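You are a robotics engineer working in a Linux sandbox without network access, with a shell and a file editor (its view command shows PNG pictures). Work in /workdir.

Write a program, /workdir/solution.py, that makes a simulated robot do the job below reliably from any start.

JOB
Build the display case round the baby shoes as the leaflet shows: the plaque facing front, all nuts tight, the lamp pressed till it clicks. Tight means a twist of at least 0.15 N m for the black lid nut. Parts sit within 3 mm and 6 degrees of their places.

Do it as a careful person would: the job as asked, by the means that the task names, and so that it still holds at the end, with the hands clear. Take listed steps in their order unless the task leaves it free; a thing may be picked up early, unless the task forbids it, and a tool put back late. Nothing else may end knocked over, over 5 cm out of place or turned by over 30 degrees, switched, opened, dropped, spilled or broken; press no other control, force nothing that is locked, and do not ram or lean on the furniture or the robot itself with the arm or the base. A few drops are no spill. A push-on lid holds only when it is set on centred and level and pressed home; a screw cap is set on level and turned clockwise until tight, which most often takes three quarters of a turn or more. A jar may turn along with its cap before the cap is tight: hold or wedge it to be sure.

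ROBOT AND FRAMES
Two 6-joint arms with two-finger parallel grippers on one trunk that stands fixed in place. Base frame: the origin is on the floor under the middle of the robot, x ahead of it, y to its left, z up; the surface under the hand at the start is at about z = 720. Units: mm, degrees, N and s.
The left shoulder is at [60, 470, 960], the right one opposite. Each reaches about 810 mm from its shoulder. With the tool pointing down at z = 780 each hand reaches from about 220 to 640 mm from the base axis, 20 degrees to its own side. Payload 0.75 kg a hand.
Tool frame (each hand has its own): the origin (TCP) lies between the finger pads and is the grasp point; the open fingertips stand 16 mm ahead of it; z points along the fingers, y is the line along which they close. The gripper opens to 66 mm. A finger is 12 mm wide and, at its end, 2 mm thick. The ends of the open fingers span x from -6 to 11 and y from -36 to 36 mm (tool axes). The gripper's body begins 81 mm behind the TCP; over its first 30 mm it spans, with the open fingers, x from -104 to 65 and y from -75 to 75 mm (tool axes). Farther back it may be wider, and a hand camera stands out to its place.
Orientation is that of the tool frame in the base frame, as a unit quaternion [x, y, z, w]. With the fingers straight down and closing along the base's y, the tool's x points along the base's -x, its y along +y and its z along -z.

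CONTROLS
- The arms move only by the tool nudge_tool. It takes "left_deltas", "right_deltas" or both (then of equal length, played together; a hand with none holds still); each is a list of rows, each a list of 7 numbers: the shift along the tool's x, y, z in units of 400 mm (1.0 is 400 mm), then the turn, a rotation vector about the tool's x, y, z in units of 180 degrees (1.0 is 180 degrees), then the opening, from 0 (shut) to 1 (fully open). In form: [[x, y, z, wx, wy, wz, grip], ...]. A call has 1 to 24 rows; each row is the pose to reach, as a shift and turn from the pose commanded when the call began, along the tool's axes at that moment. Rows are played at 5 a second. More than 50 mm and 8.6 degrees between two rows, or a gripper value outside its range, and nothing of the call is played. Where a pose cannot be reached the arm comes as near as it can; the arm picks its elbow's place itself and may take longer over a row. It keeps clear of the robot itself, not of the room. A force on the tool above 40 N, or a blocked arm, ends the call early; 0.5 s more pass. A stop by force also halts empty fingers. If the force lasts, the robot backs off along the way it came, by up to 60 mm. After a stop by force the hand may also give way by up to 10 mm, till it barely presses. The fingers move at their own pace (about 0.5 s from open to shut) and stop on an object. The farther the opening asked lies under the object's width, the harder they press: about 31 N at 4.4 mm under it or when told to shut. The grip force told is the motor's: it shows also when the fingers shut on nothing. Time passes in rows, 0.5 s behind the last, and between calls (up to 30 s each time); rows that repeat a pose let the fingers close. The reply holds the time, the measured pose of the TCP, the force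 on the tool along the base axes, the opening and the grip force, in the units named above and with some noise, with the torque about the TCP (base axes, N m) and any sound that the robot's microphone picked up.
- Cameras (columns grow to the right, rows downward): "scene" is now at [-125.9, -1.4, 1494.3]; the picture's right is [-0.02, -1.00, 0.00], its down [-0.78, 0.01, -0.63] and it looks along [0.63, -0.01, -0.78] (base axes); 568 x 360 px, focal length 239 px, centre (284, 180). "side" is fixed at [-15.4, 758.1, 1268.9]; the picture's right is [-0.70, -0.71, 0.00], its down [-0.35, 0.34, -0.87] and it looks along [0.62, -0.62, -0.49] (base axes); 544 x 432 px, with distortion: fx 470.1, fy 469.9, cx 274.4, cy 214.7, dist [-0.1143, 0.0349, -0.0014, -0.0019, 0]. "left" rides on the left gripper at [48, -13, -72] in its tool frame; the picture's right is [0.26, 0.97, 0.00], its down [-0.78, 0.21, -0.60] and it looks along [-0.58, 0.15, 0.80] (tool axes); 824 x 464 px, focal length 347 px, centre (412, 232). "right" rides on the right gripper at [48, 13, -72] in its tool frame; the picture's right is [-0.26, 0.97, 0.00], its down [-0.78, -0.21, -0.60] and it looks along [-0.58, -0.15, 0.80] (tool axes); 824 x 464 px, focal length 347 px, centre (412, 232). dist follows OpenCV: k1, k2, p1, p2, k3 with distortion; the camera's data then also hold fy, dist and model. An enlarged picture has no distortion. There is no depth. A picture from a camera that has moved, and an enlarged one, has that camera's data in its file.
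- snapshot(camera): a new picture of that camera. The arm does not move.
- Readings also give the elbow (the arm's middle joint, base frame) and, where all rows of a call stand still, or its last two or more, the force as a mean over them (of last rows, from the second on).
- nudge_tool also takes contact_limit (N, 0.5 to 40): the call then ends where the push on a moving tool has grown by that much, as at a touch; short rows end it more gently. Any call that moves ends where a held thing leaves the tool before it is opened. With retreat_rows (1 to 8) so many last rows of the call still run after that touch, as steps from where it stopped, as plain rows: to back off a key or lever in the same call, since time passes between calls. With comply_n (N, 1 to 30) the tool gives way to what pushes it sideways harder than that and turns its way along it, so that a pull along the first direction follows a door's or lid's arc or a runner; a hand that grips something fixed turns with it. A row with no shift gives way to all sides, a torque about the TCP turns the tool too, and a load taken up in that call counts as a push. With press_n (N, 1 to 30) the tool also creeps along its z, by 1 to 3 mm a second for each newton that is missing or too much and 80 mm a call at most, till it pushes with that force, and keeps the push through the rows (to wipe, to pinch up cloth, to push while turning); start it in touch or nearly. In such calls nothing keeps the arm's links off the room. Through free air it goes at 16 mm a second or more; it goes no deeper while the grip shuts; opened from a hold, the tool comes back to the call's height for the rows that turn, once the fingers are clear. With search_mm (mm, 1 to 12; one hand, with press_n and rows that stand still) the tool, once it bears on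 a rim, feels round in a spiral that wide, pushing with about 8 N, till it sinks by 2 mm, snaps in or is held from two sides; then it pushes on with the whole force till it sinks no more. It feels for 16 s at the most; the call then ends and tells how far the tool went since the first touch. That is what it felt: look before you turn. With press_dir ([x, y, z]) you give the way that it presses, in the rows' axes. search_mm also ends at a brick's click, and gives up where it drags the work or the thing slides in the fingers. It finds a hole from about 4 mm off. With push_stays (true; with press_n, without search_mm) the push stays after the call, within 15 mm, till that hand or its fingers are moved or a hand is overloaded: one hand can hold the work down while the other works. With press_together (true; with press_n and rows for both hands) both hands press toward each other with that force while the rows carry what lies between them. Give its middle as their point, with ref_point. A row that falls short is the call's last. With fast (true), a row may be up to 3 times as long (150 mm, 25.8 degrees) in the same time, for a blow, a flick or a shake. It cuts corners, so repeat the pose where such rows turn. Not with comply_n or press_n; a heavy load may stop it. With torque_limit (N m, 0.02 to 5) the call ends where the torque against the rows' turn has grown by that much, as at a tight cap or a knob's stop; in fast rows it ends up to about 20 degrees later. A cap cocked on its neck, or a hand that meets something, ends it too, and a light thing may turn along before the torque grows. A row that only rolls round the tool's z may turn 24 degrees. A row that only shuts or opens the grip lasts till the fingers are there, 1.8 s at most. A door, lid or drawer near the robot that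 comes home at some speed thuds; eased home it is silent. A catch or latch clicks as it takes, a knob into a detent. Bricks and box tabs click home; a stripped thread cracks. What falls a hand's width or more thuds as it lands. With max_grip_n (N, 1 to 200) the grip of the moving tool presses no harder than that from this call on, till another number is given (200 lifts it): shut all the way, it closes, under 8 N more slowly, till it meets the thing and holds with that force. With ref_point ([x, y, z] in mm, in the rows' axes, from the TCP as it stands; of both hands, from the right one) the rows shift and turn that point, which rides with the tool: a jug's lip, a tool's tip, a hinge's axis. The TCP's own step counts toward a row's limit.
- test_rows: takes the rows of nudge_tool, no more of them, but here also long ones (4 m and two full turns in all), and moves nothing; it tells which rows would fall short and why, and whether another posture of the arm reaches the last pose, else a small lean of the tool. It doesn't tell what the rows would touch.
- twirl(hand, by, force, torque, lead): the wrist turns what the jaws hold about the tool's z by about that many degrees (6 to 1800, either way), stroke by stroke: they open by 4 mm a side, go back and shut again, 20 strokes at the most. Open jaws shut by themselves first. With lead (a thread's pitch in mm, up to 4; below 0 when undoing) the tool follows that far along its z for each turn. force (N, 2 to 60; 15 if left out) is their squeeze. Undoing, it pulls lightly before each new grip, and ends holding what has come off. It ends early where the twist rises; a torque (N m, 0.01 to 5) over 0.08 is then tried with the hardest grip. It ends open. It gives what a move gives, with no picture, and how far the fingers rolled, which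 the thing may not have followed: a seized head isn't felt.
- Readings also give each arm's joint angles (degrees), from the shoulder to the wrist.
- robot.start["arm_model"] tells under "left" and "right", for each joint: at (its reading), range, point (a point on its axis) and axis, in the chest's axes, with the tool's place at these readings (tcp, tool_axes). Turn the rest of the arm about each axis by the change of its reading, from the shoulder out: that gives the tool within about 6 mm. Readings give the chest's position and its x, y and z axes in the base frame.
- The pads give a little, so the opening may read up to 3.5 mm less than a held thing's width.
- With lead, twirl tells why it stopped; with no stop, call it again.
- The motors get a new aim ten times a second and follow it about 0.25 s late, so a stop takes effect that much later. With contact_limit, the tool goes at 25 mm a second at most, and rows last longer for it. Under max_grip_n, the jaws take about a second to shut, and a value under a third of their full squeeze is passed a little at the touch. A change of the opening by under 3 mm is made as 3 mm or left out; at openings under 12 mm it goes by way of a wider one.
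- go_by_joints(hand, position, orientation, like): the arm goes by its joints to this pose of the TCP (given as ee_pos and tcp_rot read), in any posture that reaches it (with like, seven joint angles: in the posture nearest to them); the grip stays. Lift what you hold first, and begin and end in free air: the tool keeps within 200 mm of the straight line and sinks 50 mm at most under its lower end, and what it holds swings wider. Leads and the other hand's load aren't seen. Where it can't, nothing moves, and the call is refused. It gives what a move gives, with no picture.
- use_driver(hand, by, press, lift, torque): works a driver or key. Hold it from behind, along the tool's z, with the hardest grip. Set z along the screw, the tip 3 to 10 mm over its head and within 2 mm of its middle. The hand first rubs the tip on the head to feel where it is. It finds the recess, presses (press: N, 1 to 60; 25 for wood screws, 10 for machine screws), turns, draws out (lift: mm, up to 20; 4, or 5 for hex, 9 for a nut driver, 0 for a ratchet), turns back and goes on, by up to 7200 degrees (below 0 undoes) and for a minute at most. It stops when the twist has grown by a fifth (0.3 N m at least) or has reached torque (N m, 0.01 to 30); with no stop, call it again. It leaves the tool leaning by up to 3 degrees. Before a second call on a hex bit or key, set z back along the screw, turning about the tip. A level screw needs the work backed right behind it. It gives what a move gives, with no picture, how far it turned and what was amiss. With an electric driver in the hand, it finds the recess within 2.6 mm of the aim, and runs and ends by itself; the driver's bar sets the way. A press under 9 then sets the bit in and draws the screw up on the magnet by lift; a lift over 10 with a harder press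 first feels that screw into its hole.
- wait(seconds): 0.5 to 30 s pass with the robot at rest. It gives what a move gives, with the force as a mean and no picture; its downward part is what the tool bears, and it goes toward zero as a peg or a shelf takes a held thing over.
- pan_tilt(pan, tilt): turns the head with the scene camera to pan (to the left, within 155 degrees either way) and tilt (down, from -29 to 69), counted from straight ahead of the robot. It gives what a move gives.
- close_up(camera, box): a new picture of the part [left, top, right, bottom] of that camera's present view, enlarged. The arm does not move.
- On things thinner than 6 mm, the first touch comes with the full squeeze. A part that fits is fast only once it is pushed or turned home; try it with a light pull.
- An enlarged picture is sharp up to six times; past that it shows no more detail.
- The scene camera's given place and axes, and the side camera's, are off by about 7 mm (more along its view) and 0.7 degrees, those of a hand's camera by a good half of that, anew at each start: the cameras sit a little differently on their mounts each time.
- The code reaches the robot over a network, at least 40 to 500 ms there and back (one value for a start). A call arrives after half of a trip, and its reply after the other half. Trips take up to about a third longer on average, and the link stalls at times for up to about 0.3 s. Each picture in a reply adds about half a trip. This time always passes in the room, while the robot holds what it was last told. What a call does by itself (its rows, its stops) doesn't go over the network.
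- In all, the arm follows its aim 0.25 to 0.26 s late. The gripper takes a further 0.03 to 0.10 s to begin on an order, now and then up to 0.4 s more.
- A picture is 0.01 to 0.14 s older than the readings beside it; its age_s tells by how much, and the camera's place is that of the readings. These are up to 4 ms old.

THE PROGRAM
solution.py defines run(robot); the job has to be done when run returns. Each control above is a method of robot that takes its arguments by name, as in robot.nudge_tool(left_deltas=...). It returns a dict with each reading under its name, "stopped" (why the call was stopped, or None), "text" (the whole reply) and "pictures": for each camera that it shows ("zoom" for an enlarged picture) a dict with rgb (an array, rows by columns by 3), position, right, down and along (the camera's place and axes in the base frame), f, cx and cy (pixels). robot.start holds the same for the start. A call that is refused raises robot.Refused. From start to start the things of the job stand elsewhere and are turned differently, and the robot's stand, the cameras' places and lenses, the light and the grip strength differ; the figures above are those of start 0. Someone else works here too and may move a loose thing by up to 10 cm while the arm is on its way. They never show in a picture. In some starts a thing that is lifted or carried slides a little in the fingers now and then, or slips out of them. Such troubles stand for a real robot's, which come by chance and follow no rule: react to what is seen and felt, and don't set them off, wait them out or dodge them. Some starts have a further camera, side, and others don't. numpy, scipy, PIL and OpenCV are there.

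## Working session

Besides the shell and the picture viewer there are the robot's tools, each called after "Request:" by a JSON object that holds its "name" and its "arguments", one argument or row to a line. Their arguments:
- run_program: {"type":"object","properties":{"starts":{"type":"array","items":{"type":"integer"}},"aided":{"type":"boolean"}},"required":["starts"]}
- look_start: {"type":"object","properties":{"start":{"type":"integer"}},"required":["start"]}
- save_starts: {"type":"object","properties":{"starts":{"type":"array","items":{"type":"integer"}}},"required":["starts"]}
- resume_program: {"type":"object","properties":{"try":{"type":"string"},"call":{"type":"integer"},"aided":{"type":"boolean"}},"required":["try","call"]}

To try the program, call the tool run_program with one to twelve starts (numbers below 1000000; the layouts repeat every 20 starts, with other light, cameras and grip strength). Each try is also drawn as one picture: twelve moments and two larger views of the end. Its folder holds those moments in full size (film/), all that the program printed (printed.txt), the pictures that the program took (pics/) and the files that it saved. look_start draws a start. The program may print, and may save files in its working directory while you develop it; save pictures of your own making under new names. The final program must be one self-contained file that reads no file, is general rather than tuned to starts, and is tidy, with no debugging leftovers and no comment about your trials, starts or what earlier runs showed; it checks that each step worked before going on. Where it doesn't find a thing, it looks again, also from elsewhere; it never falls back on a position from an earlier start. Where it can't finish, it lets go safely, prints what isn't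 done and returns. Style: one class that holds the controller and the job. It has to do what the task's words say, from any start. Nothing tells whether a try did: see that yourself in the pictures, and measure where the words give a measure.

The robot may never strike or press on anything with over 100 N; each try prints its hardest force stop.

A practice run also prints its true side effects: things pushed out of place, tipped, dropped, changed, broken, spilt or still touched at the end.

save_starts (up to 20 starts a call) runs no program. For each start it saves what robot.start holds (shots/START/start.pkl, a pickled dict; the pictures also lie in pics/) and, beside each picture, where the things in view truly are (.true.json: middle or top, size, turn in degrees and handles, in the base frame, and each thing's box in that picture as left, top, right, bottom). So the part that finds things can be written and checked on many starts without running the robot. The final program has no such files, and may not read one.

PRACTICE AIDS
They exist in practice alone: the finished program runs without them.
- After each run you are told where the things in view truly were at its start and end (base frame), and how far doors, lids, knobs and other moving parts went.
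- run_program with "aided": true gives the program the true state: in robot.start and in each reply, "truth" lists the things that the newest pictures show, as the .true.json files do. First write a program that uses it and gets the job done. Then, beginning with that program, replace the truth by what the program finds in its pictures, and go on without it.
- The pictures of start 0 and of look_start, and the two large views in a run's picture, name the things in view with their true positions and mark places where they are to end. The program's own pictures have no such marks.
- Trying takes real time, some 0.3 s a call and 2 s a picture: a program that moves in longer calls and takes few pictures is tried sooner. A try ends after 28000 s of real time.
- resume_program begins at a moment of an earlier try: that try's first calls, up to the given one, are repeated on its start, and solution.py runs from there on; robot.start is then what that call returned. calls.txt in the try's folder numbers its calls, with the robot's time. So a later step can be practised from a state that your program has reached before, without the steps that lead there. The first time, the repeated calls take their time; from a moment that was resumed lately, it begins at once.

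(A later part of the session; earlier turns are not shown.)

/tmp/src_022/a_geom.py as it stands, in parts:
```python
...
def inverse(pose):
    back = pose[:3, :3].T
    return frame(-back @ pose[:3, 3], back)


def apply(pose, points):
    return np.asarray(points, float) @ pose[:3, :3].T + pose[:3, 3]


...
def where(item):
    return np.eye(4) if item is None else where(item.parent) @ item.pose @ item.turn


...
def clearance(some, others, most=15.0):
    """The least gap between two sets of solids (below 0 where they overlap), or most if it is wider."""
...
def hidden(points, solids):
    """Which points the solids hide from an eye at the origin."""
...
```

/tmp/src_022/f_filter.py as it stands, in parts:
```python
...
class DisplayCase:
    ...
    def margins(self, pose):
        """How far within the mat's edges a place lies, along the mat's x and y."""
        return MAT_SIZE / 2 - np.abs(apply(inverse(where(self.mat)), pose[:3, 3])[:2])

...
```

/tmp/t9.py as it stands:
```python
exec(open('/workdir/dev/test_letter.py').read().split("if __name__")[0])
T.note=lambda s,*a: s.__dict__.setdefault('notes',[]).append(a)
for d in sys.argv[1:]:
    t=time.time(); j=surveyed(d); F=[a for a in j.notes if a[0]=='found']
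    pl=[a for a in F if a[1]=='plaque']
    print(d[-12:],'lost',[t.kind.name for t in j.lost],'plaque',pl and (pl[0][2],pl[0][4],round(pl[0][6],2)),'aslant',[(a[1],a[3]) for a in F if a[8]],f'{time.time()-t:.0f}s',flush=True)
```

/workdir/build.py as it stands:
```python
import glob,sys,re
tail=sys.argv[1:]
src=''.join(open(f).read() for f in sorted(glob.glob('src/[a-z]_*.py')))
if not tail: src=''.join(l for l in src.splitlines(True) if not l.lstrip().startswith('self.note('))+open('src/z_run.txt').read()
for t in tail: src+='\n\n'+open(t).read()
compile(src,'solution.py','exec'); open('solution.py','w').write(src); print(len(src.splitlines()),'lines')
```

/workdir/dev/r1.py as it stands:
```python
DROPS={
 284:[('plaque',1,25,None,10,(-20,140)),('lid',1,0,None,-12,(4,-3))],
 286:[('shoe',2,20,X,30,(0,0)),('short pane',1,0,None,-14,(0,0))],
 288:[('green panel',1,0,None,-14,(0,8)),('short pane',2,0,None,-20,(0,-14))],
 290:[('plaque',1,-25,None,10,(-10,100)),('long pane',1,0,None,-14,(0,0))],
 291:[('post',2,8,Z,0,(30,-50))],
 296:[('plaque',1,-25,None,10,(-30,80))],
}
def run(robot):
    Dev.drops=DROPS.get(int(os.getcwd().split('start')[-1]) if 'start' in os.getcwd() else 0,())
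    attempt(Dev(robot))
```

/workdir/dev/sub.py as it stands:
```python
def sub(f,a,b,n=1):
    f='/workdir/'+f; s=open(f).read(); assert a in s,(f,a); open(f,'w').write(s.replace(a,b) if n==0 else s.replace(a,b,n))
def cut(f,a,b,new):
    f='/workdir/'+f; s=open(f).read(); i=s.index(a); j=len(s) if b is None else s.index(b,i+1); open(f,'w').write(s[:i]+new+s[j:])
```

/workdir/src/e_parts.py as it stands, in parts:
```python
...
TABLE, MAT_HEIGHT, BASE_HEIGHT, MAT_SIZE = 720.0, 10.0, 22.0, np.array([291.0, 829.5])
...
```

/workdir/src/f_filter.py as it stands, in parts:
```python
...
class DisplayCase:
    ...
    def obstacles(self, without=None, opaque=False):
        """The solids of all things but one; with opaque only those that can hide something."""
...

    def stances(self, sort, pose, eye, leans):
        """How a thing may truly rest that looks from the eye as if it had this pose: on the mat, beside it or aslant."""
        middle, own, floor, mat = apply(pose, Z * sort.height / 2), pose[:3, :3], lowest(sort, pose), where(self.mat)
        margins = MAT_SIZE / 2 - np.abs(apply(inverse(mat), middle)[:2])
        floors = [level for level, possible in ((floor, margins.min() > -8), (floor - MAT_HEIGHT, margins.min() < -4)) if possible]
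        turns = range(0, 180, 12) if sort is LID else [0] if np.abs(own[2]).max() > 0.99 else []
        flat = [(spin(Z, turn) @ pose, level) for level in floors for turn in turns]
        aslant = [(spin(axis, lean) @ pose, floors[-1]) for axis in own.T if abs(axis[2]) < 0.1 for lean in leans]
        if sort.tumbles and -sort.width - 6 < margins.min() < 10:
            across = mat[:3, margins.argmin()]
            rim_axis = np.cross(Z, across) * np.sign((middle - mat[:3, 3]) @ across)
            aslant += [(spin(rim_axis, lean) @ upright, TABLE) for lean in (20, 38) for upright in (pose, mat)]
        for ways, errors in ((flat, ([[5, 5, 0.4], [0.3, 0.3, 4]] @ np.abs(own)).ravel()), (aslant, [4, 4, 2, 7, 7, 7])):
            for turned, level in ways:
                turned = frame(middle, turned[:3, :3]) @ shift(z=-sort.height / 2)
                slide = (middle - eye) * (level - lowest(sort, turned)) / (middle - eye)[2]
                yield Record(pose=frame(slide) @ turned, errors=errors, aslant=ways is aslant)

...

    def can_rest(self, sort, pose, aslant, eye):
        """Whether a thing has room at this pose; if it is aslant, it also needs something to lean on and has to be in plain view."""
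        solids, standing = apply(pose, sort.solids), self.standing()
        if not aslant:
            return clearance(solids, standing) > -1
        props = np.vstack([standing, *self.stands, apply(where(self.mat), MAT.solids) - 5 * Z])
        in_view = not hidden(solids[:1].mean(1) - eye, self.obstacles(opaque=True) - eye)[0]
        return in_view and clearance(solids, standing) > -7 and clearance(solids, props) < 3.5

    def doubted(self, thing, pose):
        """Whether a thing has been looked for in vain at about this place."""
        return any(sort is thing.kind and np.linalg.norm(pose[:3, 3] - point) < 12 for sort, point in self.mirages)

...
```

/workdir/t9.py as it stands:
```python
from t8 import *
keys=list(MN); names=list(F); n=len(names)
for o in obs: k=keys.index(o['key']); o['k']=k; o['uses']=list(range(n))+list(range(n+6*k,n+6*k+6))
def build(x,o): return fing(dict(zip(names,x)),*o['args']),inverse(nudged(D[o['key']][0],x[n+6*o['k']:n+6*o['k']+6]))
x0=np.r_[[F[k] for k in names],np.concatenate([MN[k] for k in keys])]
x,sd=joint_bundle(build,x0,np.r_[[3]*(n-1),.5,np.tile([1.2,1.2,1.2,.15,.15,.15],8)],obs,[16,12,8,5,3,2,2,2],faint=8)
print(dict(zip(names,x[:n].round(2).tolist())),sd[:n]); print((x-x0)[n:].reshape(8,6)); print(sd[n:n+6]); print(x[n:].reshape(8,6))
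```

```bash
cd /workdir; for r in 023_start301 023_start302 023_start306 023_start307 023_start312 023_start314 023_start316 023_start317 023_start319 022_start286; do echo $r; grep -E "found (lamp|cube)" runs/$r/log.txt | head -3 | cut -c1-120; done
```

```text
023_start301
[11 t6] found cube [ -35.6 -386.9  -22. ] [-0.  0.  1.] [-0.2  1.  -0. ] scene 0.89 45.81
[48 t98] found lamp [-123.7  260.1  -23.3] [-0.4 -0.   0.9] [0. 1. 0.] left 0.91 74.65
[225 t363] found cube [ -21.4 -310.8  -21.7] [-0.  0.  1.] [-0.5  0.9 -0. ] scene 0.87 43.52
023_start302
[11 t6] found lamp [-119.8  187.7  -25.3] [-0.4  0.   0.9] [ 0.  1. -0.] scene 0.9 62.21
[11 t6] found cube [ 112.1 -446.5  -29.1] [-0.  0.  1.] [ 0.3  0.9 -0. ] scene 0.7 29.08
[225 t456] found cube [ 110.8 -447.2  -29.2] [-0.  0.  1.] [-0.9  0.3 -0. ] scene 0.69 29.01
023_start306
[11 t5] found lamp [-121.8  190.6  -19.6] [-0.5 -0.   0.9] [-0.  1.  0.] scene 0.94 56.6
[11 t5] found cube [ 128.7 -403.5  -22. ] [-0.  0.  1.] [-0.9  0.5 -0. ] scene 0.89 37.17
[223 t295] found cube [ 189.4 -232.4  -31.6] [-0.  0.  1.] [-0.  1. -0.] right 0.62 23.72
023_start307
[11 t6] found lamp [-68.8 172.5 -22. ] [-0. -0.  1.] [0. 1. 0.] scene 0.89 62.15
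[11 t6] found cube [ -53.6 -430.3  -28.3] [-0.2 -0.5  0.8] [0.3 0.8 0.6] scene 0.82 43.05
[218 t509] found cube [ -31.1 -360.8  -21.8] [-0.  0.  1.] [ 0.  1. -0.] scene 0.91 45.55
023_start312
[11 t5] found lamp [-117.6  378.1  -25.1] [-0.5  0.   0.9] [ 0.  1. -0.] scene 0.9 57.11
[11 t5] found cube [ -39.3 -396.   -22.1] [-0.  0.  1.] [-0.6  0.8 -0. ] scene 0.85 37.88
[207 t321] found cube [ -39.4 -395.4  -22. ] [-0.  0.  1.] [-0.5  0.8 -0. ] scene 0.86 38.63
023_start314
[11 t7] found lamp [-121.7  232.   -22.1] [-0.5 -0.1  0.9] [-0.1  1.   0.1] scene 0.95 61.87
[11 t7] found cube [ -36.8 -362.   -22. ] [-0.  0.  1.] [-0.5  0.9 -0. ] scene 0.89 42.99
[192 t394] found cube [ -15.2 -266.7  -21.7] [-0.  0.  1.] [-0.4  0.9 -0. ] scene 0.87 41.15
023_start316
[11 t6] found lamp [-118.7  405.6  -25.4] [-0.5  0.   0.9] [ 0.  1. -0.] scene 0.92 66.89
[11 t6] found cube [ -64.1 -410.6  -28.4] [-0.  0.  1.] [-0.7  0.7 -0. ] scene 0.88 43.85
[206 t443] found cube [ -64.7 -413.3  -27.7] [-0.  0.  1.] [-0.7  0.7 -0. ] scene 0.88 43.98
023_start317
[11 t6] found cube [ 120.3 -130.2  -22. ] [-0.  0.  1.] [-1.  -0.1 -0. ] scene 0.84 32.44
[40 t78] found lamp [-124.    97.   -20.3] [-0.4  0.   0.9] [ 0.  1. -0.] right 0.94 75.15
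[241 t385] found cube [ 117.3 -131.3  -21.7] [-0.  0.  1.] [-0.2  1.  -0. ] scene 0.84 34.34
023_start319
[11 t5] found lamp [-123.3  247.4  -21. ] [-0.4  0.   0.9] [ 0.  1. -0.] scene 0.92 56.4
[11 t5] found cube [-152.1 -344.6  -32. ] [-0.  0.  1.] [-0.9  0.4 -0. ] scene 0.85 42.16
[419 t827] found cube [-152.7 -345.6  -31.8] [-0.  0.  1.] [-0.9  0.4 -0. ] scene 0.85 42.1
022_start286
[11 t6] found lamp [-120.1  192.8  -18.9] [-0.5 -0.1  0.8] [-0.1  1.   0.1] scene 0.92 50.69
[11 t6] found cube [ 129.4 -403.8  -22. ] [-0.  0.  1.] [-0.9  0.5 -0. ] scene 0.87 36.3
```

```bash
cd /workdir; python3 - <<'E'
exec(open('dev/sub.py').read())
cut('src/f_filter.py','    def can_rest(','    def doubted','''    def can_rest(self, sort, pose, aslant, eye):
        """Whether a thing has room at this pose; if it is aslant, it also has to lean on something and to be in plain view."""
        solids, standing = apply(pose, sort.solids), self.standing()
        if not aslant:
            return clearance(solids, standing) > -1
        on_rim = -sort.width < self.margins(solids[0].mean(0)).min() < sort.width / 2
        leans = on_rim or clearance(solids, np.vstack([standing, *self.stands])) < 3.5
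        return leans and clearance(solids, standing) > -7 and not hidden(solids[:1].mean(1) - eye, self.obstacles(opaque=True) - eye)[0]

''')
sub('src/f_filter.py','''    def stances(self,''','''    def margins(self, point):
        """How far a point lies inside the mat, along the mat's two axes."""
        return MAT_SIZE / 2 - np.abs(apply(inverse(where(self.mat)), point)[:2])

    def stances(self,''')
sub('src/f_filter.py','margins = MAT_SIZE / 2 - np.abs(apply(inverse(mat), middle)[:2])','margins = self.margins(middle)')
E
python3 /tmp/t9.py runs/022_start* runs/021_start{261,263,266,267,269,278} > /tmp/f1.txt 2>&1 & python3 /tmp/t9.py runs/023_start* runs/020_start{221,225,227,229,237,238} | sed 's/plaque (.*np.float64/pl/'; wait; sed 's/plaque (.*np.float64/pl/' /tmp/f1.txt
```

```text
023_start301 lost ['lamp'] pl(0.75)) aslant [] 15s
023_start302 lost [] pl(0.76)) aslant [('lamp', array([-0.4,  0. ,  0.9]))] 14s
023_start303 lost [] pl(0.75)) aslant [] 18s
023_start304 lost [] pl(0.76)) aslant [] 16s
023_start306 lost [] pl(0.77)) aslant [('lamp', array([-0.5, -0. ,  0.9]))] 14s
023_start307 lost [] pl(0.74)) aslant [('cube', array([-0.2, -0.5,  0.8]))] 13s
023_start308 lost [] pl(0.77)) aslant [] 16s
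023_start312 lost [] pl(0.74)) aslant [('lamp', array([-0.5,  0. ,  0.9]))] 14s
023_start314 lost [] pl(0.7)) aslant [('lamp', array([-0.5, -0.1,  0.9]))] 15s
023_start316 lost [] pl(0.74)) aslant [('lamp', array([-0.5,  0. ,  0.9]))] 15s
023_start317 lost ['lamp'] pl(0.73)) aslant [] 15s
023_start319 lost [] pl(0.78)) aslant [('lamp', array([-0.4,  0. ,  0.9]))] 13s
020_start221 lost ['lamp'] pl(0.73)) aslant [] 14s
020_start225 lost [] pl(0.74)) aslant [('lamp', array([-0.5, -0.1,  0.9]))] 13s
020_start227 lost [] pl(0.76)) aslant [('cube', array([-0.2, -0.5,  0.8]))] 13s
020_start229 lost ['lamp'] pl(0.74)) aslant [] 14s
020_start237 lost ['lamp'] pl(0.78)) aslant [] 12s
020_start238 lost [] pl(0.74)) aslant [] 12s
022_start280 lost [] pl(0.81)) aslant [] 15s
022_start283 lost [] pl(0.77)) aslant [] 17s
022_start284 lost [] pl(0.75)) aslant [] 15s
022_start285 lost [] pl(0.72)) aslant [('lamp', array([-0.5, -0.1,  0.9]))] 17s
022_start286 lost [] pl(0.73)) aslant [('lamp', array([-0.5, -0.1,  0.8]))] 13s
022_start288 lost [] pl(0.74)) aslant [] 16s
022_start289 lost ['lamp'] pl(0.74)) aslant [] 13s
022_start290 lost [] pl(0.73)) aslant [] 15s
022_start291 lost [] pl(0.73)) aslant [] 13s
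022_start293 lost [] pl(0.77)) aslant [] 16s
022_start295 lost [] pl(0.68)) aslant [('lamp', array([-0.5,  0. ,  0.9]))] 15s
022_start296 lost [] pl(0.79)) aslant [('lamp', array([-0.5,  0. ,  0.9]))] 14s
021_start261 lost ['lamp'] pl(0.75)) aslant [] 13s
021_start263 lost [] pl(0.77)) aslant [] 14s
021_start266 lost [] pl(0.78)) aslant [('lamp', array([-0.5, -0.1,  0.8]))] 12s
021_start267 lost [] pl(0.75)) aslant [('cube', array([-0.2, -0.5,  0.8]))] 11s
021_start269 lost ['lamp'] pl(0.76)) aslant [] 13s
021_start278 lost [] pl(0.77)) aslant [] 12s
```

```bash
cd /workdir; rm -rf /tmp/src_024; cp -r src /tmp/src_024; python3 build.py dev/log.py dev/r1.py; time python3 dev/fake.py -150 -200 4
```

```text
2101 lines
[1010 t1164]   press 14 [ 7.8 -1.  19.3  0.3  2.4 -0. ] [0, 0, 0] clicks 5
[1011 t1165]    CALL nudge_tool {} stopped None heard: snap
[1011 t1165]   press 20 [11.  -1.3 26.3  0.4  3.4 -0. ] [0, 0, 0] clicks 6
[1015 t1175] END cpu 63.39
The display case is built.
real	1m3.569s
user	1m3.160s
sys	0m0.315s
```

Request:
{"name": "run_program", "arguments": {
  "starts": [320,321,323,324,326,327,328,329,332,334,336,337]
}}

```text
start 320: the program ran to its end; ended at 1982 s after 1427 calls; force stops 0; side effects: none; picture: runs/024_start320/film.png
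truly, at the start (base frame, mm): baby shoe middle [503.0, -135.0, 754.0], turned -90.0 degrees; baby shoe middle [425.0, -135.0, 754.0], turned -90.0 degrees; cedar cube middle [548.0, -289.0, 742.0], turned 58.0 degrees; brass plaque middle [498.0, -265.0, 746.0], turned -90.0 degrees; grooved corner post middle [645.0, 190.0, 771.0], turned -90.0 degrees; grooved corner post middle [645.0, 130.0, 771.0], turned -90.0 degrees; grooved corner post middle [645.0, 70.0, 771.0], turned -90.0 degrees; grooved corner post middle [645.0, 10.0, 771.0], turned -90.0 degrees; green back panel middle [668.0, -170.0, 768.0], turned -90.0 degrees; long clear pane middle [633.0, -170.0, 768.0], turned -90.0 degrees; short clear pane middle [598.0, -170.0, 768.0], turned -90.0 degrees; short clear pane middle [563.0, -170.0, 768.0], turned -90.0 degrees; clear case lid middle [578.0, 380.0, 751.0], turned -90.0 degrees; black lid nut middle [428.0, 492.0, 736.0], turned -90.0 degrees; black lid nut middle [428.0, 439.0, 736.0], turned -90.0 degrees; black lid nut middle [428.0, 386.0, 736.0], turned -90.0 degrees
truly, at the end (base frame, mm): baby shoe middle [464.0, 119.0, 772.0], turned -94.0 degrees; baby shoe middle [527.0, 114.0, 772.0], turned -93.0 degrees; cedar cube middle [515.0, 18.0, 756.0], turned -4.0 degrees; brass plaque middle [452.0, 23.0, 760.0], turned -94.0 degrees; grooved corner post middle [569.0, 191.0, 788.0], turned 176.0 degrees; grooved corner post middle [416.0, -9.0, 788.0], turned -95.0 degrees; grooved corner post middle [556.0, -19.0, 788.0], turned -94.0 degrees; grooved corner post middle [429.0, 200.0, 788.0], turned -4.0 degrees; green back panel middle [562.0, 86.0, 790.0], turned -94.0 degrees; long clear pane middle [422.0, 96.0, 790.0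], turned -94.0 degrees; short clear pane middle [485.0, -14.0, 790.0], turned 176.0 degrees; short clear pane middle [499.0, 196.0, 790.0], turned -4.0 degrees; clear case lid middle [492.0, 91.0, 837.0], turned -94.0 degrees; black lid nut middle [430.0, 201.0, 839.0], turned -149.0 degrees; black lid nut middle [416.0, -9.0, 839.0], turned -14.0 degrees; black lid nut middle [555.0, -18.0, 839.0], turned 16.0 degrees
Setback: the short pane does not sit in its place.
The display case is built.

start 321: the program ran to its end; ended at 1520 s after 1082 calls; force stops 0; side effects: none; picture: runs/024_start321/film.png
truly, at the start (base frame, mm): baby shoe middle [353.0, -335.0, 754.0], turned -90.0 degrees; baby shoe middle [275.0, -335.0, 754.0], turned -90.0 degrees; cedar cube middle [312.0, -487.0, 742.0], turned -80.0 degrees; brass plaque middle [348.0, -465.0, 746.0], turned -90.0 degrees; grooved corner post middle [495.0, -10.0, 771.0], turned -90.0 degrees; grooved corner post middle [495.0, -70.0, 771.0], turned -90.0 degrees; grooved corner post middle [495.0, -130.0, 771.0], turned -90.0 degrees; grooved corner post middle [495.0, -190.0, 771.0], turned -90.0 degrees; green back panel middle [518.0, -370.0, 768.0], turned -90.0 degrees; long clear pane middle [483.0, -370.0, 768.0], turned -90.0 degrees; short clear pane middle [448.0, -370.0, 768.0], turned -90.0 degrees; short clear pane middle [413.0, -370.0, 768.0], turned -90.0 degrees; clear case lid middle [428.0, 180.0, 751.0], turned -90.0 degrees; black lid nut middle [278.0, 292.0, 736.0], turned -90.0 degrees; black lid nut middle [278.0, 239.0, 736.0], turned -90.0 degrees; black lid nut middle [278.0, 186.0, 736.0], turned -90.0 degrees
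truly, at the end (base frame, mm): baby shoe middle [313.0, -75.0, 772.0], turned -90.0 degrees; baby shoe middle [376.0, -74.0, 772.0], turned -90.0 degrees; cedar cube middle [373.0, -172.0, 756.0], turned 0.0 degrees; brass plaque middle [309.0, -172.0, 760.0], turned -90.0 degrees; grooved corner post middle [274.0, 3.0, 788.0], turned -180.0 degrees; grooved corner post middle [275.0, -207.0, 788.0], turned 90.0 degrees; grooved corner post middle [414.0, 4.0, 788.0], turned -90.0 degrees; grooved corner post middle [415.0, -206.0, 788.0], turned -91.0 degrees; green back panel middle [415.0, -101.0, 790.0], turned -90.0 degrees; long clear pane middle [274.0, -101.0, 790.0], turned -90.0 degrees; short clear pane middle [345.0, -206.0, 790.0], turned -180.0 degrees; short clear pane middle [344.0, 3.0, 790.0], turned -180.0 degrees; clear case lid middle [345.0, -102.0, 837.0], turned 90.0 degrees; black lid nut middle [414.0, 4.0, 839.0], turned 34.0 degrees; black lid nut middle [275.0, -207.0, 839.0], turned -70.0 degrees; black lid nut middle [274.0, 3.0, 839.0], turned -147.0 degrees
Setback: the fingers do not get round the nut.
The display case is built.

start 323: the program ran to its end; ended at 1793 s after 1183 calls; force stops 0; side effects: none; picture: runs/024_start323/film.png
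truly, at the start (base frame, mm): baby shoe middle [437.0, -237.0, 754.0], turned 88.0 degrees; baby shoe middle [375.0, -235.0, 754.0], turned -90.0 degrees; cedar cube middle [510.0, -446.0, 732.0], turned 17.0 degrees; brass plaque middle [448.0, -365.0, 746.0], turned -90.0 degrees; grooved corner post middle [595.0, 90.0, 771.0], turned -90.0 degrees; grooved corner post middle [595.0, 30.0, 771.0], turned -90.0 degrees; grooved corner post middle [595.0, -30.0, 771.0], turned -90.0 degrees; grooved corner post middle [595.0, -90.0, 771.0], turned -90.0 degrees; green back panel middle [618.0, -270.0, 768.0], turned -90.0 degrees; long clear pane middle [583.0, -270.0, 768.0], turned -90.0 degrees; short clear pane middle [548.0, -270.0, 768.0], turned -90.0 degrees; short clear pane middle [513.0, -270.0, 768.0], turned -90.0 degrees; clear case lid middle [528.0, 280.0, 751.0], turned -90.0 degrees; black lid nut middle [378.0, 392.0, 736.0], turned -90.0 degrees; black lid nut middle [378.0, 339.0, 736.0], turned -90.0 degrees; black lid nut middle [378.0, 286.0, 736.0], turned -90.0 degrees
truly, at the end (base frame, mm): baby shoe middle [481.0, 28.0, 772.0], turned -90.0 degrees; baby shoe middle [417.0, 29.0, 772.0], turned -90.0 degrees; cedar cube middle [476.0, -71.0, 756.0], turned 0.0 degrees; brass plaque middle [412.0, -70.0, 760.0], turned -91.0 degrees; grooved corner post middle [519.0, 106.0, 788.0], turned 180.0 degrees; grooved corner post middle [378.0, -104.0, 788.0], turned 179.0 degrees; grooved corner post middle [379.0, 106.0, 788.0], turned 1.0 degrees; grooved corner post middle [518.0, -104.0, 788.0], turned -1.0 degrees; green back panel middle [518.0, 1.0, 790.0], turned -90.0 degrees; long clear pane middle [379.0, 1.0, 790.0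], turned -90.0 degrees; short clear pane middle [448.0, -104.0, 790.0], turned 180.0 degrees; short clear pane middle [449.0, 106.0, 790.0], turned 0.0 degrees; clear case lid middle [448.0, 1.0, 837.0], turned 90.0 degrees; black lid nut middle [378.0, -104.0, 839.0], turned -103.0 degrees; black lid nut middle [379.0, 106.0, 839.0], turned -148.0 degrees; black lid nut middle [519.0, 106.0, 839.0], turned 78.0 degrees
Setback: the long pane does not sit in its place.
The display case is built.

start 324: the program ran to its end; ended at 1750 s after 1084 calls; force stops 0; side effects: none; picture: runs/024_start324/film.png
truly, at the start (base frame, mm): baby shoe middle [403.0, -185.0, 754.0], turned -90.0 degrees; baby shoe middle [325.0, -185.0, 754.0], turned -90.0 degrees; cedar cube middle [345.0, -338.0, 742.0], turned 73.0 degrees; brass plaque middle [398.0, -315.0, 746.0], turned -90.0 degrees; grooved corner post middle [545.0, 140.0, 771.0], turned -90.0 degrees; grooved corner post middle [545.0, 80.0, 771.0], turned -90.0 degrees; grooved corner post middle [545.0, 20.0, 771.0], turned -90.0 degrees; grooved corner post middle [545.0, -40.0, 771.0], turned -90.0 degrees; green back panel middle [568.0, -220.0, 768.0], turned -90.0 degrees; long clear pane middle [533.0, -220.0, 768.0], turned -90.0 degrees; short clear pane middle [498.0, -220.0, 768.0], turned -90.0 degrees; short clear pane middle [463.0, -220.0, 768.0], turned -90.0 degrees; clear case lid middle [478.0, 330.0, 751.0], turned -90.0 degrees; black lid nut middle [328.0, 442.0, 736.0], turned -90.0 degrees; black lid nut middle [328.0, 389.0, 736.0], turned -90.0 degrees; black lid nut middle [313.0, 333.0, 736.0], turned 171.0 degrees
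truly, at the end (base frame, mm): baby shoe middle [366.0, 77.0, 772.0], turned -91.0 degrees; baby shoe middle [428.0, 76.0, 772.0], turned -91.0 degrees; cedar cube middle [422.0, -22.0, 756.0], turned -2.0 degrees; brass plaque middle [359.0, -21.0, 760.0], turned -91.0 degrees; grooved corner post middle [464.0, -57.0, 788.0], turned -92.0 degrees; grooved corner post middle [468.0, 153.0, 788.0], turned -2.0 degrees; grooved corner post middle [328.0, 156.0, 788.0], turned 89.0 degrees; grooved corner post middle [324.0, -54.0, 788.0], turned -91.0 degrees; green back panel middle [466.0, 48.0, 790.0], turned -91.0 degrees; long clear pane middle [326.0, 50.0, 790.0], turned 89.0 degrees; short clear pane middle [394.0, -55.0, 790.0], turned 179.0 degrees; short clear pane middle [398.0, 154.0, 790.0], turned 179.0 degrees; clear case lid middle [396.0, 49.0, 837.0], turned -91.0 degrees; black lid nut middle [328.0, 156.0, 839.0], turned -162.0 degrees; black lid nut middle [323.0, -54.0, 839.0], turned -93.0 degrees; black lid nut middle [463.0, -57.0, 839.0], turned -79.0 degrees
Setback: the nut is not where it was.
The display case is built.

start 326: the program ran to its end; ended at 1497 s after 1114 calls; force stops 0; side effects: none; picture: runs/024_start326/film.png
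truly, at the start (base frame, mm): baby shoe middle [453.0, -285.0, 754.0], turned -90.0 degrees; baby shoe middle [375.0, -285.0, 754.0], turned -90.0 degrees; cedar cube middle [577.0, -454.0, 742.0], turned -31.0 degrees; brass plaque middle [448.0, -415.0, 746.0], turned -90.0 degrees; grooved corner post middle [595.0, 40.0, 771.0], turned -90.0 degrees; grooved corner post middle [595.0, -20.0, 771.0], turned -90.0 degrees; grooved corner post middle [595.0, -80.0, 771.0], turned -90.0 degrees; grooved corner post middle [595.0, -140.0, 771.0], turned -90.0 degrees; green back panel middle [618.0, -320.0, 768.0], turned -90.0 degrees; long clear pane middle [583.0, -320.0, 768.0], turned -90.0 degrees; short clear pane middle [548.0, -320.0, 768.0], turned -90.0 degrees; short clear pane middle [513.0, -320.0, 768.0], turned -90.0 degrees; clear case lid middle [528.0, 230.0, 751.0], turned -90.0 degrees; black lid nut middle [378.0, 342.0, 736.0], turned -90.0 degrees; black lid nut middle [378.0, 289.0, 736.0], turned -90.0 degrees; black lid nut middle [380.0, 223.0, 736.0], turned 134.0 degrees
truly, at the end (base frame, mm): baby shoe middle [416.0, -23.0, 772.0], turned -90.0 degrees; baby shoe middle [479.0, -22.0, 772.0], turned -90.0 degrees; cedar cube middle [474.0, -121.0, 756.0], turned -90.0 degrees; brass plaque middle [411.0, -120.0, 760.0], turned -90.0 degrees; grooved corner post middle [517.0, 55.0, 788.0], turned 180.0 degrees; grooved corner post middle [377.0, 55.0, 788.0], turned -90.0 degrees; grooved corner post middle [376.0, -155.0, 788.0], turned 90.0 degrees; grooved corner post middle [517.0, -155.0, 788.0], turned 0.0 degrees; green back panel middle [517.0, -50.0, 790.0], turned -90.0 degrees; long clear pane middle [377.0, -50.0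, 790.0], turned -90.0 degrees; short clear pane middle [446.0, -155.0, 790.0], turned 180.0 degrees; short clear pane middle [448.0, 55.0, 790.0], turned 180.0 degrees; clear case lid middle [447.0, -49.0, 837.0], turned -90.0 degrees; black lid nut middle [517.0, 55.0, 839.0], turned 71.0 degrees; black lid nut middle [516.0, -155.0, 839.0], turned -85.0 degrees; black lid nut middle [376.0, -154.0, 839.0], turned 100.0 degrees
Setback: the shoe is not where it was.
Setback: the green panel is not where it was.
The display case is built.

start 327: the program ran to its end; ended at 1502 s after 1090 calls; force stops 0; side effects: none; picture: runs/024_start327/film.png
truly, at the start (base frame, mm): baby shoe middle [353.0, -185.0, 754.0], turned -90.0 degrees; baby shoe middle [275.0, -185.0, 754.0], turned -90.0 degrees; cedar cube middle [290.0, -386.0, 736.0], turned 158.0 degrees; brass plaque middle [348.0, -315.0, 746.0], turned -90.0 degrees; grooved corner post middle [495.0, 140.0, 771.0], turned -90.0 degrees; grooved corner post middle [495.0, 80.0, 771.0], turned -90.0 degrees; grooved corner post middle [495.0, 20.0, 771.0], turned -90.0 degrees; grooved corner post middle [495.0, -40.0, 771.0], turned -90.0 degrees; green back panel middle [518.0, -220.0, 768.0], turned -90.0 degrees; long clear pane middle [483.0, -220.0, 768.0], turned -90.0 degrees; short clear pane middle [448.0, -220.0, 768.0], turned -90.0 degrees; short clear pane middle [413.0, -220.0, 768.0], turned -90.0 degrees; clear case lid middle [428.0, 330.0, 751.0], turned -90.0 degrees; black lid nut middle [288.0, 454.0, 736.0], turned 76.0 degrees; black lid nut middle [278.0, 389.0, 736.0], turned -90.0 degrees; black lid nut middle [276.0, 349.0, 736.0], turned 57.0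 degrees
truly, at the end (base frame, mm): baby shoe middle [316.0, 78.0, 772.0], turned -90.0 degrees; baby shoe middle [379.0, 78.0, 772.0], turned -90.0 degrees; cedar cube middle [374.0, -20.0, 756.0], turned -91.0 degrees; brass plaque middle [310.0, -20.0, 760.0], turned -90.0 degrees; grooved corner post middle [418.0, 155.0, 788.0], turned -90.0 degrees; grooved corner post middle [276.0, -54.0, 788.0], turned 180.0 degrees; grooved corner post middle [278.0, 156.0, 788.0], turned 90.0 degrees; grooved corner post middle [415.0, -55.0, 788.0], turned 179.0 degrees; green back panel middle [416.0, 50.0, 790.0], turned 89.0 degrees; long clear pane middle [277.0, 50.0, 790.0], turned -90.0 degrees; short clear pane middle [346.0, -54.0, 790.0], turned 180.0 degrees; short clear pane middle [348.0, 155.0, 790.0], turned 180.0 degrees; clear case lid middle [347.0, 50.0, 837.0], turned -91.0 degrees; black lid nut middle [276.0, -54.0, 839.0], turned 46.0 degrees; black lid nut middle [277.0, 156.0, 839.0], turned -11.0 degrees; black lid nut middle [416.0, -55.0, 839.0], turned 171.0 degrees
The display case is built.

start 328: the program ran to its end; ended at 1495 s after 1121 calls; force stops 0; side effects: none; picture: runs/024_start328/film.png
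truly, at the start (base frame, mm): baby shoe middle [453.0, -235.0, 754.0], turned -90.0 degrees; baby shoe middle [375.0, -235.0, 754.0], turned -90.0 degrees; cedar cube middle [365.0, -439.0, 732.0], turned -27.0 degrees; brass plaque middle [448.0, -365.0, 746.0], turned -90.0 degrees; grooved corner post middle [595.0, 90.0, 771.0], turned -90.0 degrees; grooved corner post middle [595.0, 30.0, 771.0], turned -90.0 degrees; grooved corner post middle [595.0, -30.0, 771.0], turned -90.0 degrees; grooved corner post middle [595.0, -90.0, 771.0], turned -90.0 degrees; green back panel middle [618.0, -270.0, 768.0], turned -90.0 degrees; long clear pane middle [583.0, -270.0, 768.0], turned -90.0 degrees; short clear pane middle [548.0, -270.0, 768.0], turned -90.0 degrees; short clear pane middle [513.0, -270.0, 768.0], turned -90.0 degrees; clear case lid middle [528.0, 280.0, 751.0], turned -90.0 degrees; black lid nut middle [378.0, 392.0, 736.0], turned -90.0 degrees; black lid nut middle [378.0, 339.0, 736.0], turned -90.0 degrees; black lid nut middle [378.0, 286.0, 736.0], turned -90.0 degrees
truly, at the end (base frame, mm): baby shoe middle [416.0, 28.0, 772.0], turned -91.0 degrees; baby shoe middle [481.0, 27.0, 772.0], turned -91.0 degrees; cedar cube middle [475.0, -70.0, 756.0], turned -91.0 degrees; brass plaque middle [411.0, -70.0, 760.0], turned -91.0 degrees; grooved corner post middle [519.0, 104.0, 788.0], turned 179.0 degrees; grooved corner post middle [377.0, -103.0, 788.0], turned 179.0 degrees; grooved corner post middle [379.0, 107.0, 788.0], turned 0.0 degrees; grooved corner post middle [516.0, -105.0, 788.0], turned -1.0 degrees; green back panel middle [518.0, 0.0, 790.0], turned -91.0 degrees; long clear pane middle [378.0, 2.0, 790.0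], turned -91.0 degrees; short clear pane middle [447.0, -104.0, 790.0], turned 179.0 degrees; short clear pane middle [450.0, 105.0, 790.0], turned -1.0 degrees; clear case lid middle [447.0, 1.0, 837.0], turned 89.0 degrees; black lid nut middle [376.0, -104.0, 839.0], turned -30.0 degrees; black lid nut middle [379.0, 106.0, 839.0], turned -133.0 degrees; black lid nut middle [519.0, 105.0, 839.0], turned 91.0 degrees
The display case is built.

start 329: the program ran to its end; ended at 1653 s after 1095 calls; force stops 0; side effects: none; picture: runs/024_start329/film.png
truly, at the start (base frame, mm): baby shoe middle [353.0, -235.0, 754.0], turned -90.0 degrees; baby shoe middle [275.0, -235.0, 754.0], turned -90.0 degrees; cedar cube middle [448.0, -407.0, 742.0], turned -135.0 degrees; brass plaque middle [348.0, -365.0, 746.0], turned -90.0 degrees; grooved corner post middle [495.0, 90.0, 771.0], turned -90.0 degrees; grooved corner post middle [495.0, 30.0, 771.0], turned -90.0 degrees; grooved corner post middle [495.0, -30.0, 771.0], turned -90.0 degrees; grooved corner post middle [495.0, -90.0, 771.0], turned -90.0 degrees; green back panel middle [518.0, -270.0, 768.0], turned -90.0 degrees; long clear pane middle [483.0, -270.0, 768.0], turned -90.0 degrees; short clear pane middle [448.0, -270.0, 768.0], turned -90.0 degrees; short clear pane middle [413.0, -270.0, 768.0], turned -90.0 degrees; clear case lid middle [428.0, 280.0, 751.0], turned -90.0 degrees; black lid nut middle [278.0, 392.0, 736.0], turned -90.0 degrees; black lid nut middle [278.0, 339.0, 736.0], turned -90.0 degrees; black lid nut middle [280.0, 299.0, 736.0], turned -177.0 degrees
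truly, at the end (base frame, mm): baby shoe middle [316.0, 27.0, 772.0], turned -90.0 degrees; baby shoe middle [379.0, 28.0, 772.0], turned -90.0 degrees; cedar cube middle [375.0, -70.0, 756.0], turned 90.0 degrees; brass plaque middle [311.0, -70.0, 760.0], turned -90.0 degrees; grooved corner post middle [418.0, 105.0, 788.0], turned 90.0 degrees; grooved corner post middle [278.0, 105.0, 788.0], turned 90.0 degrees; grooved corner post middle [277.0, -105.0, 788.0], turned 90.0 degrees; grooved corner post middle [417.0, -105.0, 788.0], turned 89.0 degrees; green back panel middle [417.0, 0.0, 790.0], turned 90.0 degrees; long clear pane middle [277.0, 0.0, 790.0], turned -90.0 degrees; short clear pane middle [347.0, -104.0, 790.0], turned -180.0 degrees; short clear pane middle [348.0, 105.0, 790.0], turned 180.0 degrees; clear case lid middle [348.0, 1.0, 837.0], turned -90.0 degrees; black lid nut middle [417.0, -105.0, 839.0], turned 4.0 degrees; black lid nut middle [277.0, 106.0, 839.0], turned -147.0 degrees; black lid nut middle [277.0, -104.0, 839.0], turned -64.0 degrees
Setback: the cube is not where it was.
The display case is built.

start 332: the program ran to its end; ended at 1838 s after 1089 calls; force stops 0; side effects: none; picture: runs/024_start332/film.png
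truly, at the start (base frame, mm): baby shoe middle [453.0, -135.0, 754.0], turned -90.0 degrees; baby shoe middle [375.0, -135.0, 754.0], turned -90.0 degrees; cedar cube middle [407.0, -296.0, 742.0], turned 34.0 degrees; brass plaque middle [448.0, -265.0, 746.0], turned -90.0 degrees; grooved corner post middle [595.0, 190.0, 771.0], turned -90.0 degrees; grooved corner post middle [595.0, 130.0, 771.0], turned -90.0 degrees; grooved corner post middle [595.0, 70.0, 771.0], turned -90.0 degrees; grooved corner post middle [595.0, 10.0, 771.0], turned -90.0 degrees; green back panel middle [618.0, -170.0, 768.0], turned -90.0 degrees; long clear pane middle [583.0, -170.0, 768.0], turned -90.0 degrees; short clear pane middle [548.0, -170.0, 768.0], turned -90.0 degrees; short clear pane middle [513.0, -170.0, 768.0], turned -90.0 degrees; clear case lid middle [528.0, 380.0, 751.0], turned -90.0 degrees; black lid nut middle [378.0, 492.0, 736.0], turned -90.0 degrees; black lid nut middle [394.0, 453.0, 736.0], turned -144.0 degrees; black lid nut middle [378.0, 386.0, 736.0], turned -90.0 degrees
truly, at the end (base frame, mm): baby shoe middle [405.0, 118.0, 772.0], turned -96.0 degrees; baby shoe middle [469.0, 110.0, 772.0], turned -95.0 degrees; cedar cube middle [453.0, 15.0, 756.0], turned 84.0 degrees; brass plaque middle [389.0, 22.0, 760.0], turned -96.0 degrees; grooved corner post middle [492.0, -24.0, 788.0], turned -97.0 degrees; grooved corner post middle [515.0, 185.0, 788.0], turned 175.0 degrees; grooved corner post middle [353.0, -9.0, 788.0], turned -96.0 degrees; grooved corner post middle [375.0, 200.0, 788.0], turned -6.0 degrees; green back panel middle [503.0, 80.0, 790.0], turned -96.0 degrees; long clear pane middle [364.0, 96.0, 790.0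], turned -96.0 degrees; short clear pane middle [423.0, -17.0, 790.0], turned 174.0 degrees; short clear pane middle [445.0, 192.0, 790.0], turned 174.0 degrees; clear case lid middle [433.0, 88.0, 837.0], turned -96.0 degrees; black lid nut middle [375.0, 200.0, 839.0], turned -156.0 degrees; black lid nut middle [353.0, -9.0, 839.0], turned 121.0 degrees; black lid nut middle [492.0, -24.0, 839.0], turned 15.0 degrees
The display case is built.

start 334: the program ran to its end; ended at 1800 s after 1196 calls; force stops 0; side effects: none; picture: runs/024_start334/film.png
truly, at the start (base frame, mm): baby shoe middle [403.0, -335.0, 754.0], turned -90.0 degrees; baby shoe middle [325.0, -335.0, 754.0], turned -90.0 degrees; cedar cube middle [361.0, -462.0, 742.0], turned 31.0 degrees; brass plaque middle [398.0, -465.0, 746.0], turned -90.0 degrees; grooved corner post middle [545.0, -10.0, 771.0], turned -90.0 degrees; grooved corner post middle [545.0, -70.0, 771.0], turned -90.0 degrees; grooved corner post middle [545.0, -130.0, 771.0], turned -90.0 degrees; grooved corner post middle [545.0, -190.0, 771.0], turned -90.0 degrees; green back panel middle [568.0, -370.0, 768.0], turned -90.0 degrees; long clear pane middle [533.0, -370.0, 768.0], turned -90.0 degrees; short clear pane middle [498.0, -370.0, 768.0], turned -90.0 degrees; short clear pane middle [463.0, -370.0, 768.0], turned -90.0 degrees; clear case lid middle [478.0, 180.0, 751.0], turned -90.0 degrees; black lid nut middle [328.0, 292.0, 736.0], turned -90.0 degrees; black lid nut middle [328.0, 239.0, 736.0], turned -90.0 degrees; black lid nut middle [328.0, 186.0, 736.0], turned -90.0 degrees
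truly, at the end (base frame, mm): baby shoe middle [338.0, -22.0, 772.0], turned -88.0 degrees; baby shoe middle [400.0, -20.0, 772.0], turned -88.0 degrees; cedar cube middle [399.0, -118.0, 756.0], turned 2.0 degrees; brass plaque middle [335.0, -120.0, 760.0], turned -88.0 degrees; grooved corner post middle [296.0, 55.0, 788.0], turned -90.0 degrees; grooved corner post middle [302.0, -156.0, 788.0], turned -178.0 degrees; grooved corner post middle [436.0, 58.0, 788.0], turned -87.0 degrees; grooved corner post middle [442.0, -151.0, 788.0], turned -89.0 degrees; green back panel middle [439.0, -47.0, 790.0], turned -89.0 degrees; long clear pane middle [300.0, -51.0, 790.0], turned -88.0 degrees; short clear pane middle [372.0, -153.0, 790.0], turned -178.0 degrees; short clear pane middle [367.0, 56.0, 790.0], turned -178.0 degrees; clear case lid middle [369.0, -49.0, 837.0], turned -88.0 degrees; black lid nut middle [436.0, 59.0, 839.0], turned 19.0 degrees; black lid nut middle [296.0, 55.0, 839.0], turned -128.0 degrees; black lid nut middle [302.0, -155.0, 839.0], turned -98.0 degrees
Setback: the lamp is gone from where it was put.
Setback: the base is not in sight.
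Setback: the base is not in sight.
Setback: the base is not in sight.
Setback: the base is not in sight.
Giving up: the base is not in sight.
Not done: lamp.

start 336: the program ran to its end; ended at 1805 s after 1076 calls; force stops 0; side effects: none; picture: runs/024_start336/film.png
truly, at the start (base frame, mm): baby shoe middle [403.0, -335.0, 754.0], turned -90.0 degrees; baby shoe middle [325.0, -335.0, 754.0], turned -90.0 degrees; cedar cube middle [329.0, -506.0, 742.0], turned 45.0 degrees; brass plaque middle [398.0, -465.0, 746.0], turned -90.0 degrees; grooved corner post middle [545.0, -10.0, 771.0], turned -90.0 degrees; grooved corner post middle [545.0, -70.0, 771.0], turned -90.0 degrees; grooved corner post middle [545.0, -130.0, 771.0], turned -90.0 degrees; grooved corner post middle [545.0, -190.0, 771.0], turned -90.0 degrees; green back panel middle [568.0, -370.0, 768.0], turned -90.0 degrees; long clear pane middle [533.0, -370.0, 768.0], turned -90.0 degrees; short clear pane middle [498.0, -370.0, 768.0], turned -90.0 degrees; short clear pane middle [463.0, -370.0, 768.0], turned -90.0 degrees; clear case lid middle [478.0, 180.0, 751.0], turned -90.0 degrees; black lid nut middle [328.0, 292.0, 736.0], turned -90.0 degrees; black lid nut middle [328.0, 239.0, 736.0], turned -90.0 degrees; black lid nut middle [328.0, 186.0, 736.0], turned -90.0 degrees
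truly, at the end (base frame, mm): baby shoe middle [365.0, -73.0, 772.0], turned -91.0 degrees; baby shoe middle [429.0, -74.0, 772.0], turned -91.0 degrees; cedar cube middle [422.0, -173.0, 756.0], turned 179.0 degrees; brass plaque middle [359.0, -171.0, 760.0], turned -91.0 degrees; grooved corner post middle [328.0, 5.0, 788.0], turned -90.0 degrees; grooved corner post middle [325.0, -205.0, 788.0], turned 179.0 degrees; grooved corner post middle [467.0, 3.0, 788.0], turned -91.0 degrees; grooved corner post middle [464.0, -207.0, 788.0], turned -91.0 degrees; green back panel middle [465.0, -102.0, 790.0], turned -91.0 degrees; long clear pane middle [327.0, -100.0, 790.0], turned -91.0 degrees; short clear pane middle [394.0, -205.0, 790.0], turned 179.0 degrees; short clear pane middle [397.0, 3.0, 790.0], turned -1.0 degrees; clear case lid middle [396.0, -101.0, 837.0], turned -91.0 degrees; black lid nut middle [468.0, 3.0, 839.0], turned 3.0 degrees; black lid nut middle [328.0, 5.0, 839.0], turned -132.0 degrees; black lid nut middle [324.0, -205.0, 839.0], turned 34.0 degrees
The display case is built.

start 337: the program ran to its end; ended at 1742 s after 1124 calls; force stops 0; side effects: none; picture: runs/024_start337/film.png
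truly, at the start (base frame, mm): baby shoe middle [353.0, -235.0, 754.0], turned -90.0 degrees; baby shoe middle [275.0, -235.0, 754.0], turned -90.0 degrees; cedar cube middle [468.0, -130.0, 742.0], turned -86.0 degrees; brass plaque middle [348.0, -365.0, 746.0], turned -90.0 degrees; grooved corner post middle [495.0, 90.0, 771.0], turned -90.0 degrees; grooved corner post middle [495.0, 30.0, 771.0], turned -90.0 degrees; grooved corner post middle [495.0, -30.0, 771.0], turned -90.0 degrees; grooved corner post middle [495.0, -90.0, 771.0], turned -90.0 degrees; green back panel middle [518.0, -270.0, 768.0], turned -90.0 degrees; long clear pane middle [483.0, -270.0, 768.0], turned -90.0 degrees; short clear pane middle [448.0, -270.0, 768.0], turned -90.0 degrees; short clear pane middle [413.0, -270.0, 768.0], turned -90.0 degrees; clear case lid middle [428.0, 280.0, 751.0], turned -90.0 degrees; black lid nut middle [278.0, 392.0, 736.0], turned -90.0 degrees; black lid nut middle [278.0, 339.0, 736.0], turned -90.0 degrees; black lid nut middle [278.0, 286.0, 736.0], turned -90.0 degrees
truly, at the end (base frame, mm): baby shoe middle [314.0, 26.0, 772.0], turned -90.0 degrees; baby shoe middle [380.0, 27.0, 772.0], turned -90.0 degrees; cedar cube middle [375.0, -71.0, 756.0], turned 90.0 degrees; brass plaque middle [311.0, -71.0, 760.0], turned -91.0 degrees; grooved corner post middle [418.0, 104.0, 788.0], turned 180.0 degrees; grooved corner post middle [278.0, 105.0, 788.0], turned 90.0 degrees; grooved corner post middle [276.0, -105.0, 788.0], turned 89.0 degrees; grooved corner post middle [416.0, -106.0, 788.0], turned 90.0 degrees; green back panel middle [417.0, -1.0, 790.0], turned 89.0 degrees; long clear pane middle [277.0, 0.0, 790.0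], turned -90.0 degrees; short clear pane middle [346.0, -105.0, 790.0], turned 180.0 degrees; short clear pane middle [348.0, 104.0, 790.0], turned 180.0 degrees; clear case lid middle [348.0, 0.0, 837.0], turned -91.0 degrees; black lid nut middle [416.0, -106.0, 839.0], turned 0.0 degrees; black lid nut middle [276.0, -105.0, 839.0], turned 40.0 degrees; black lid nut middle [278.0, 105.0, 839.0], turned -135.0 degrees
The display case is built.
```

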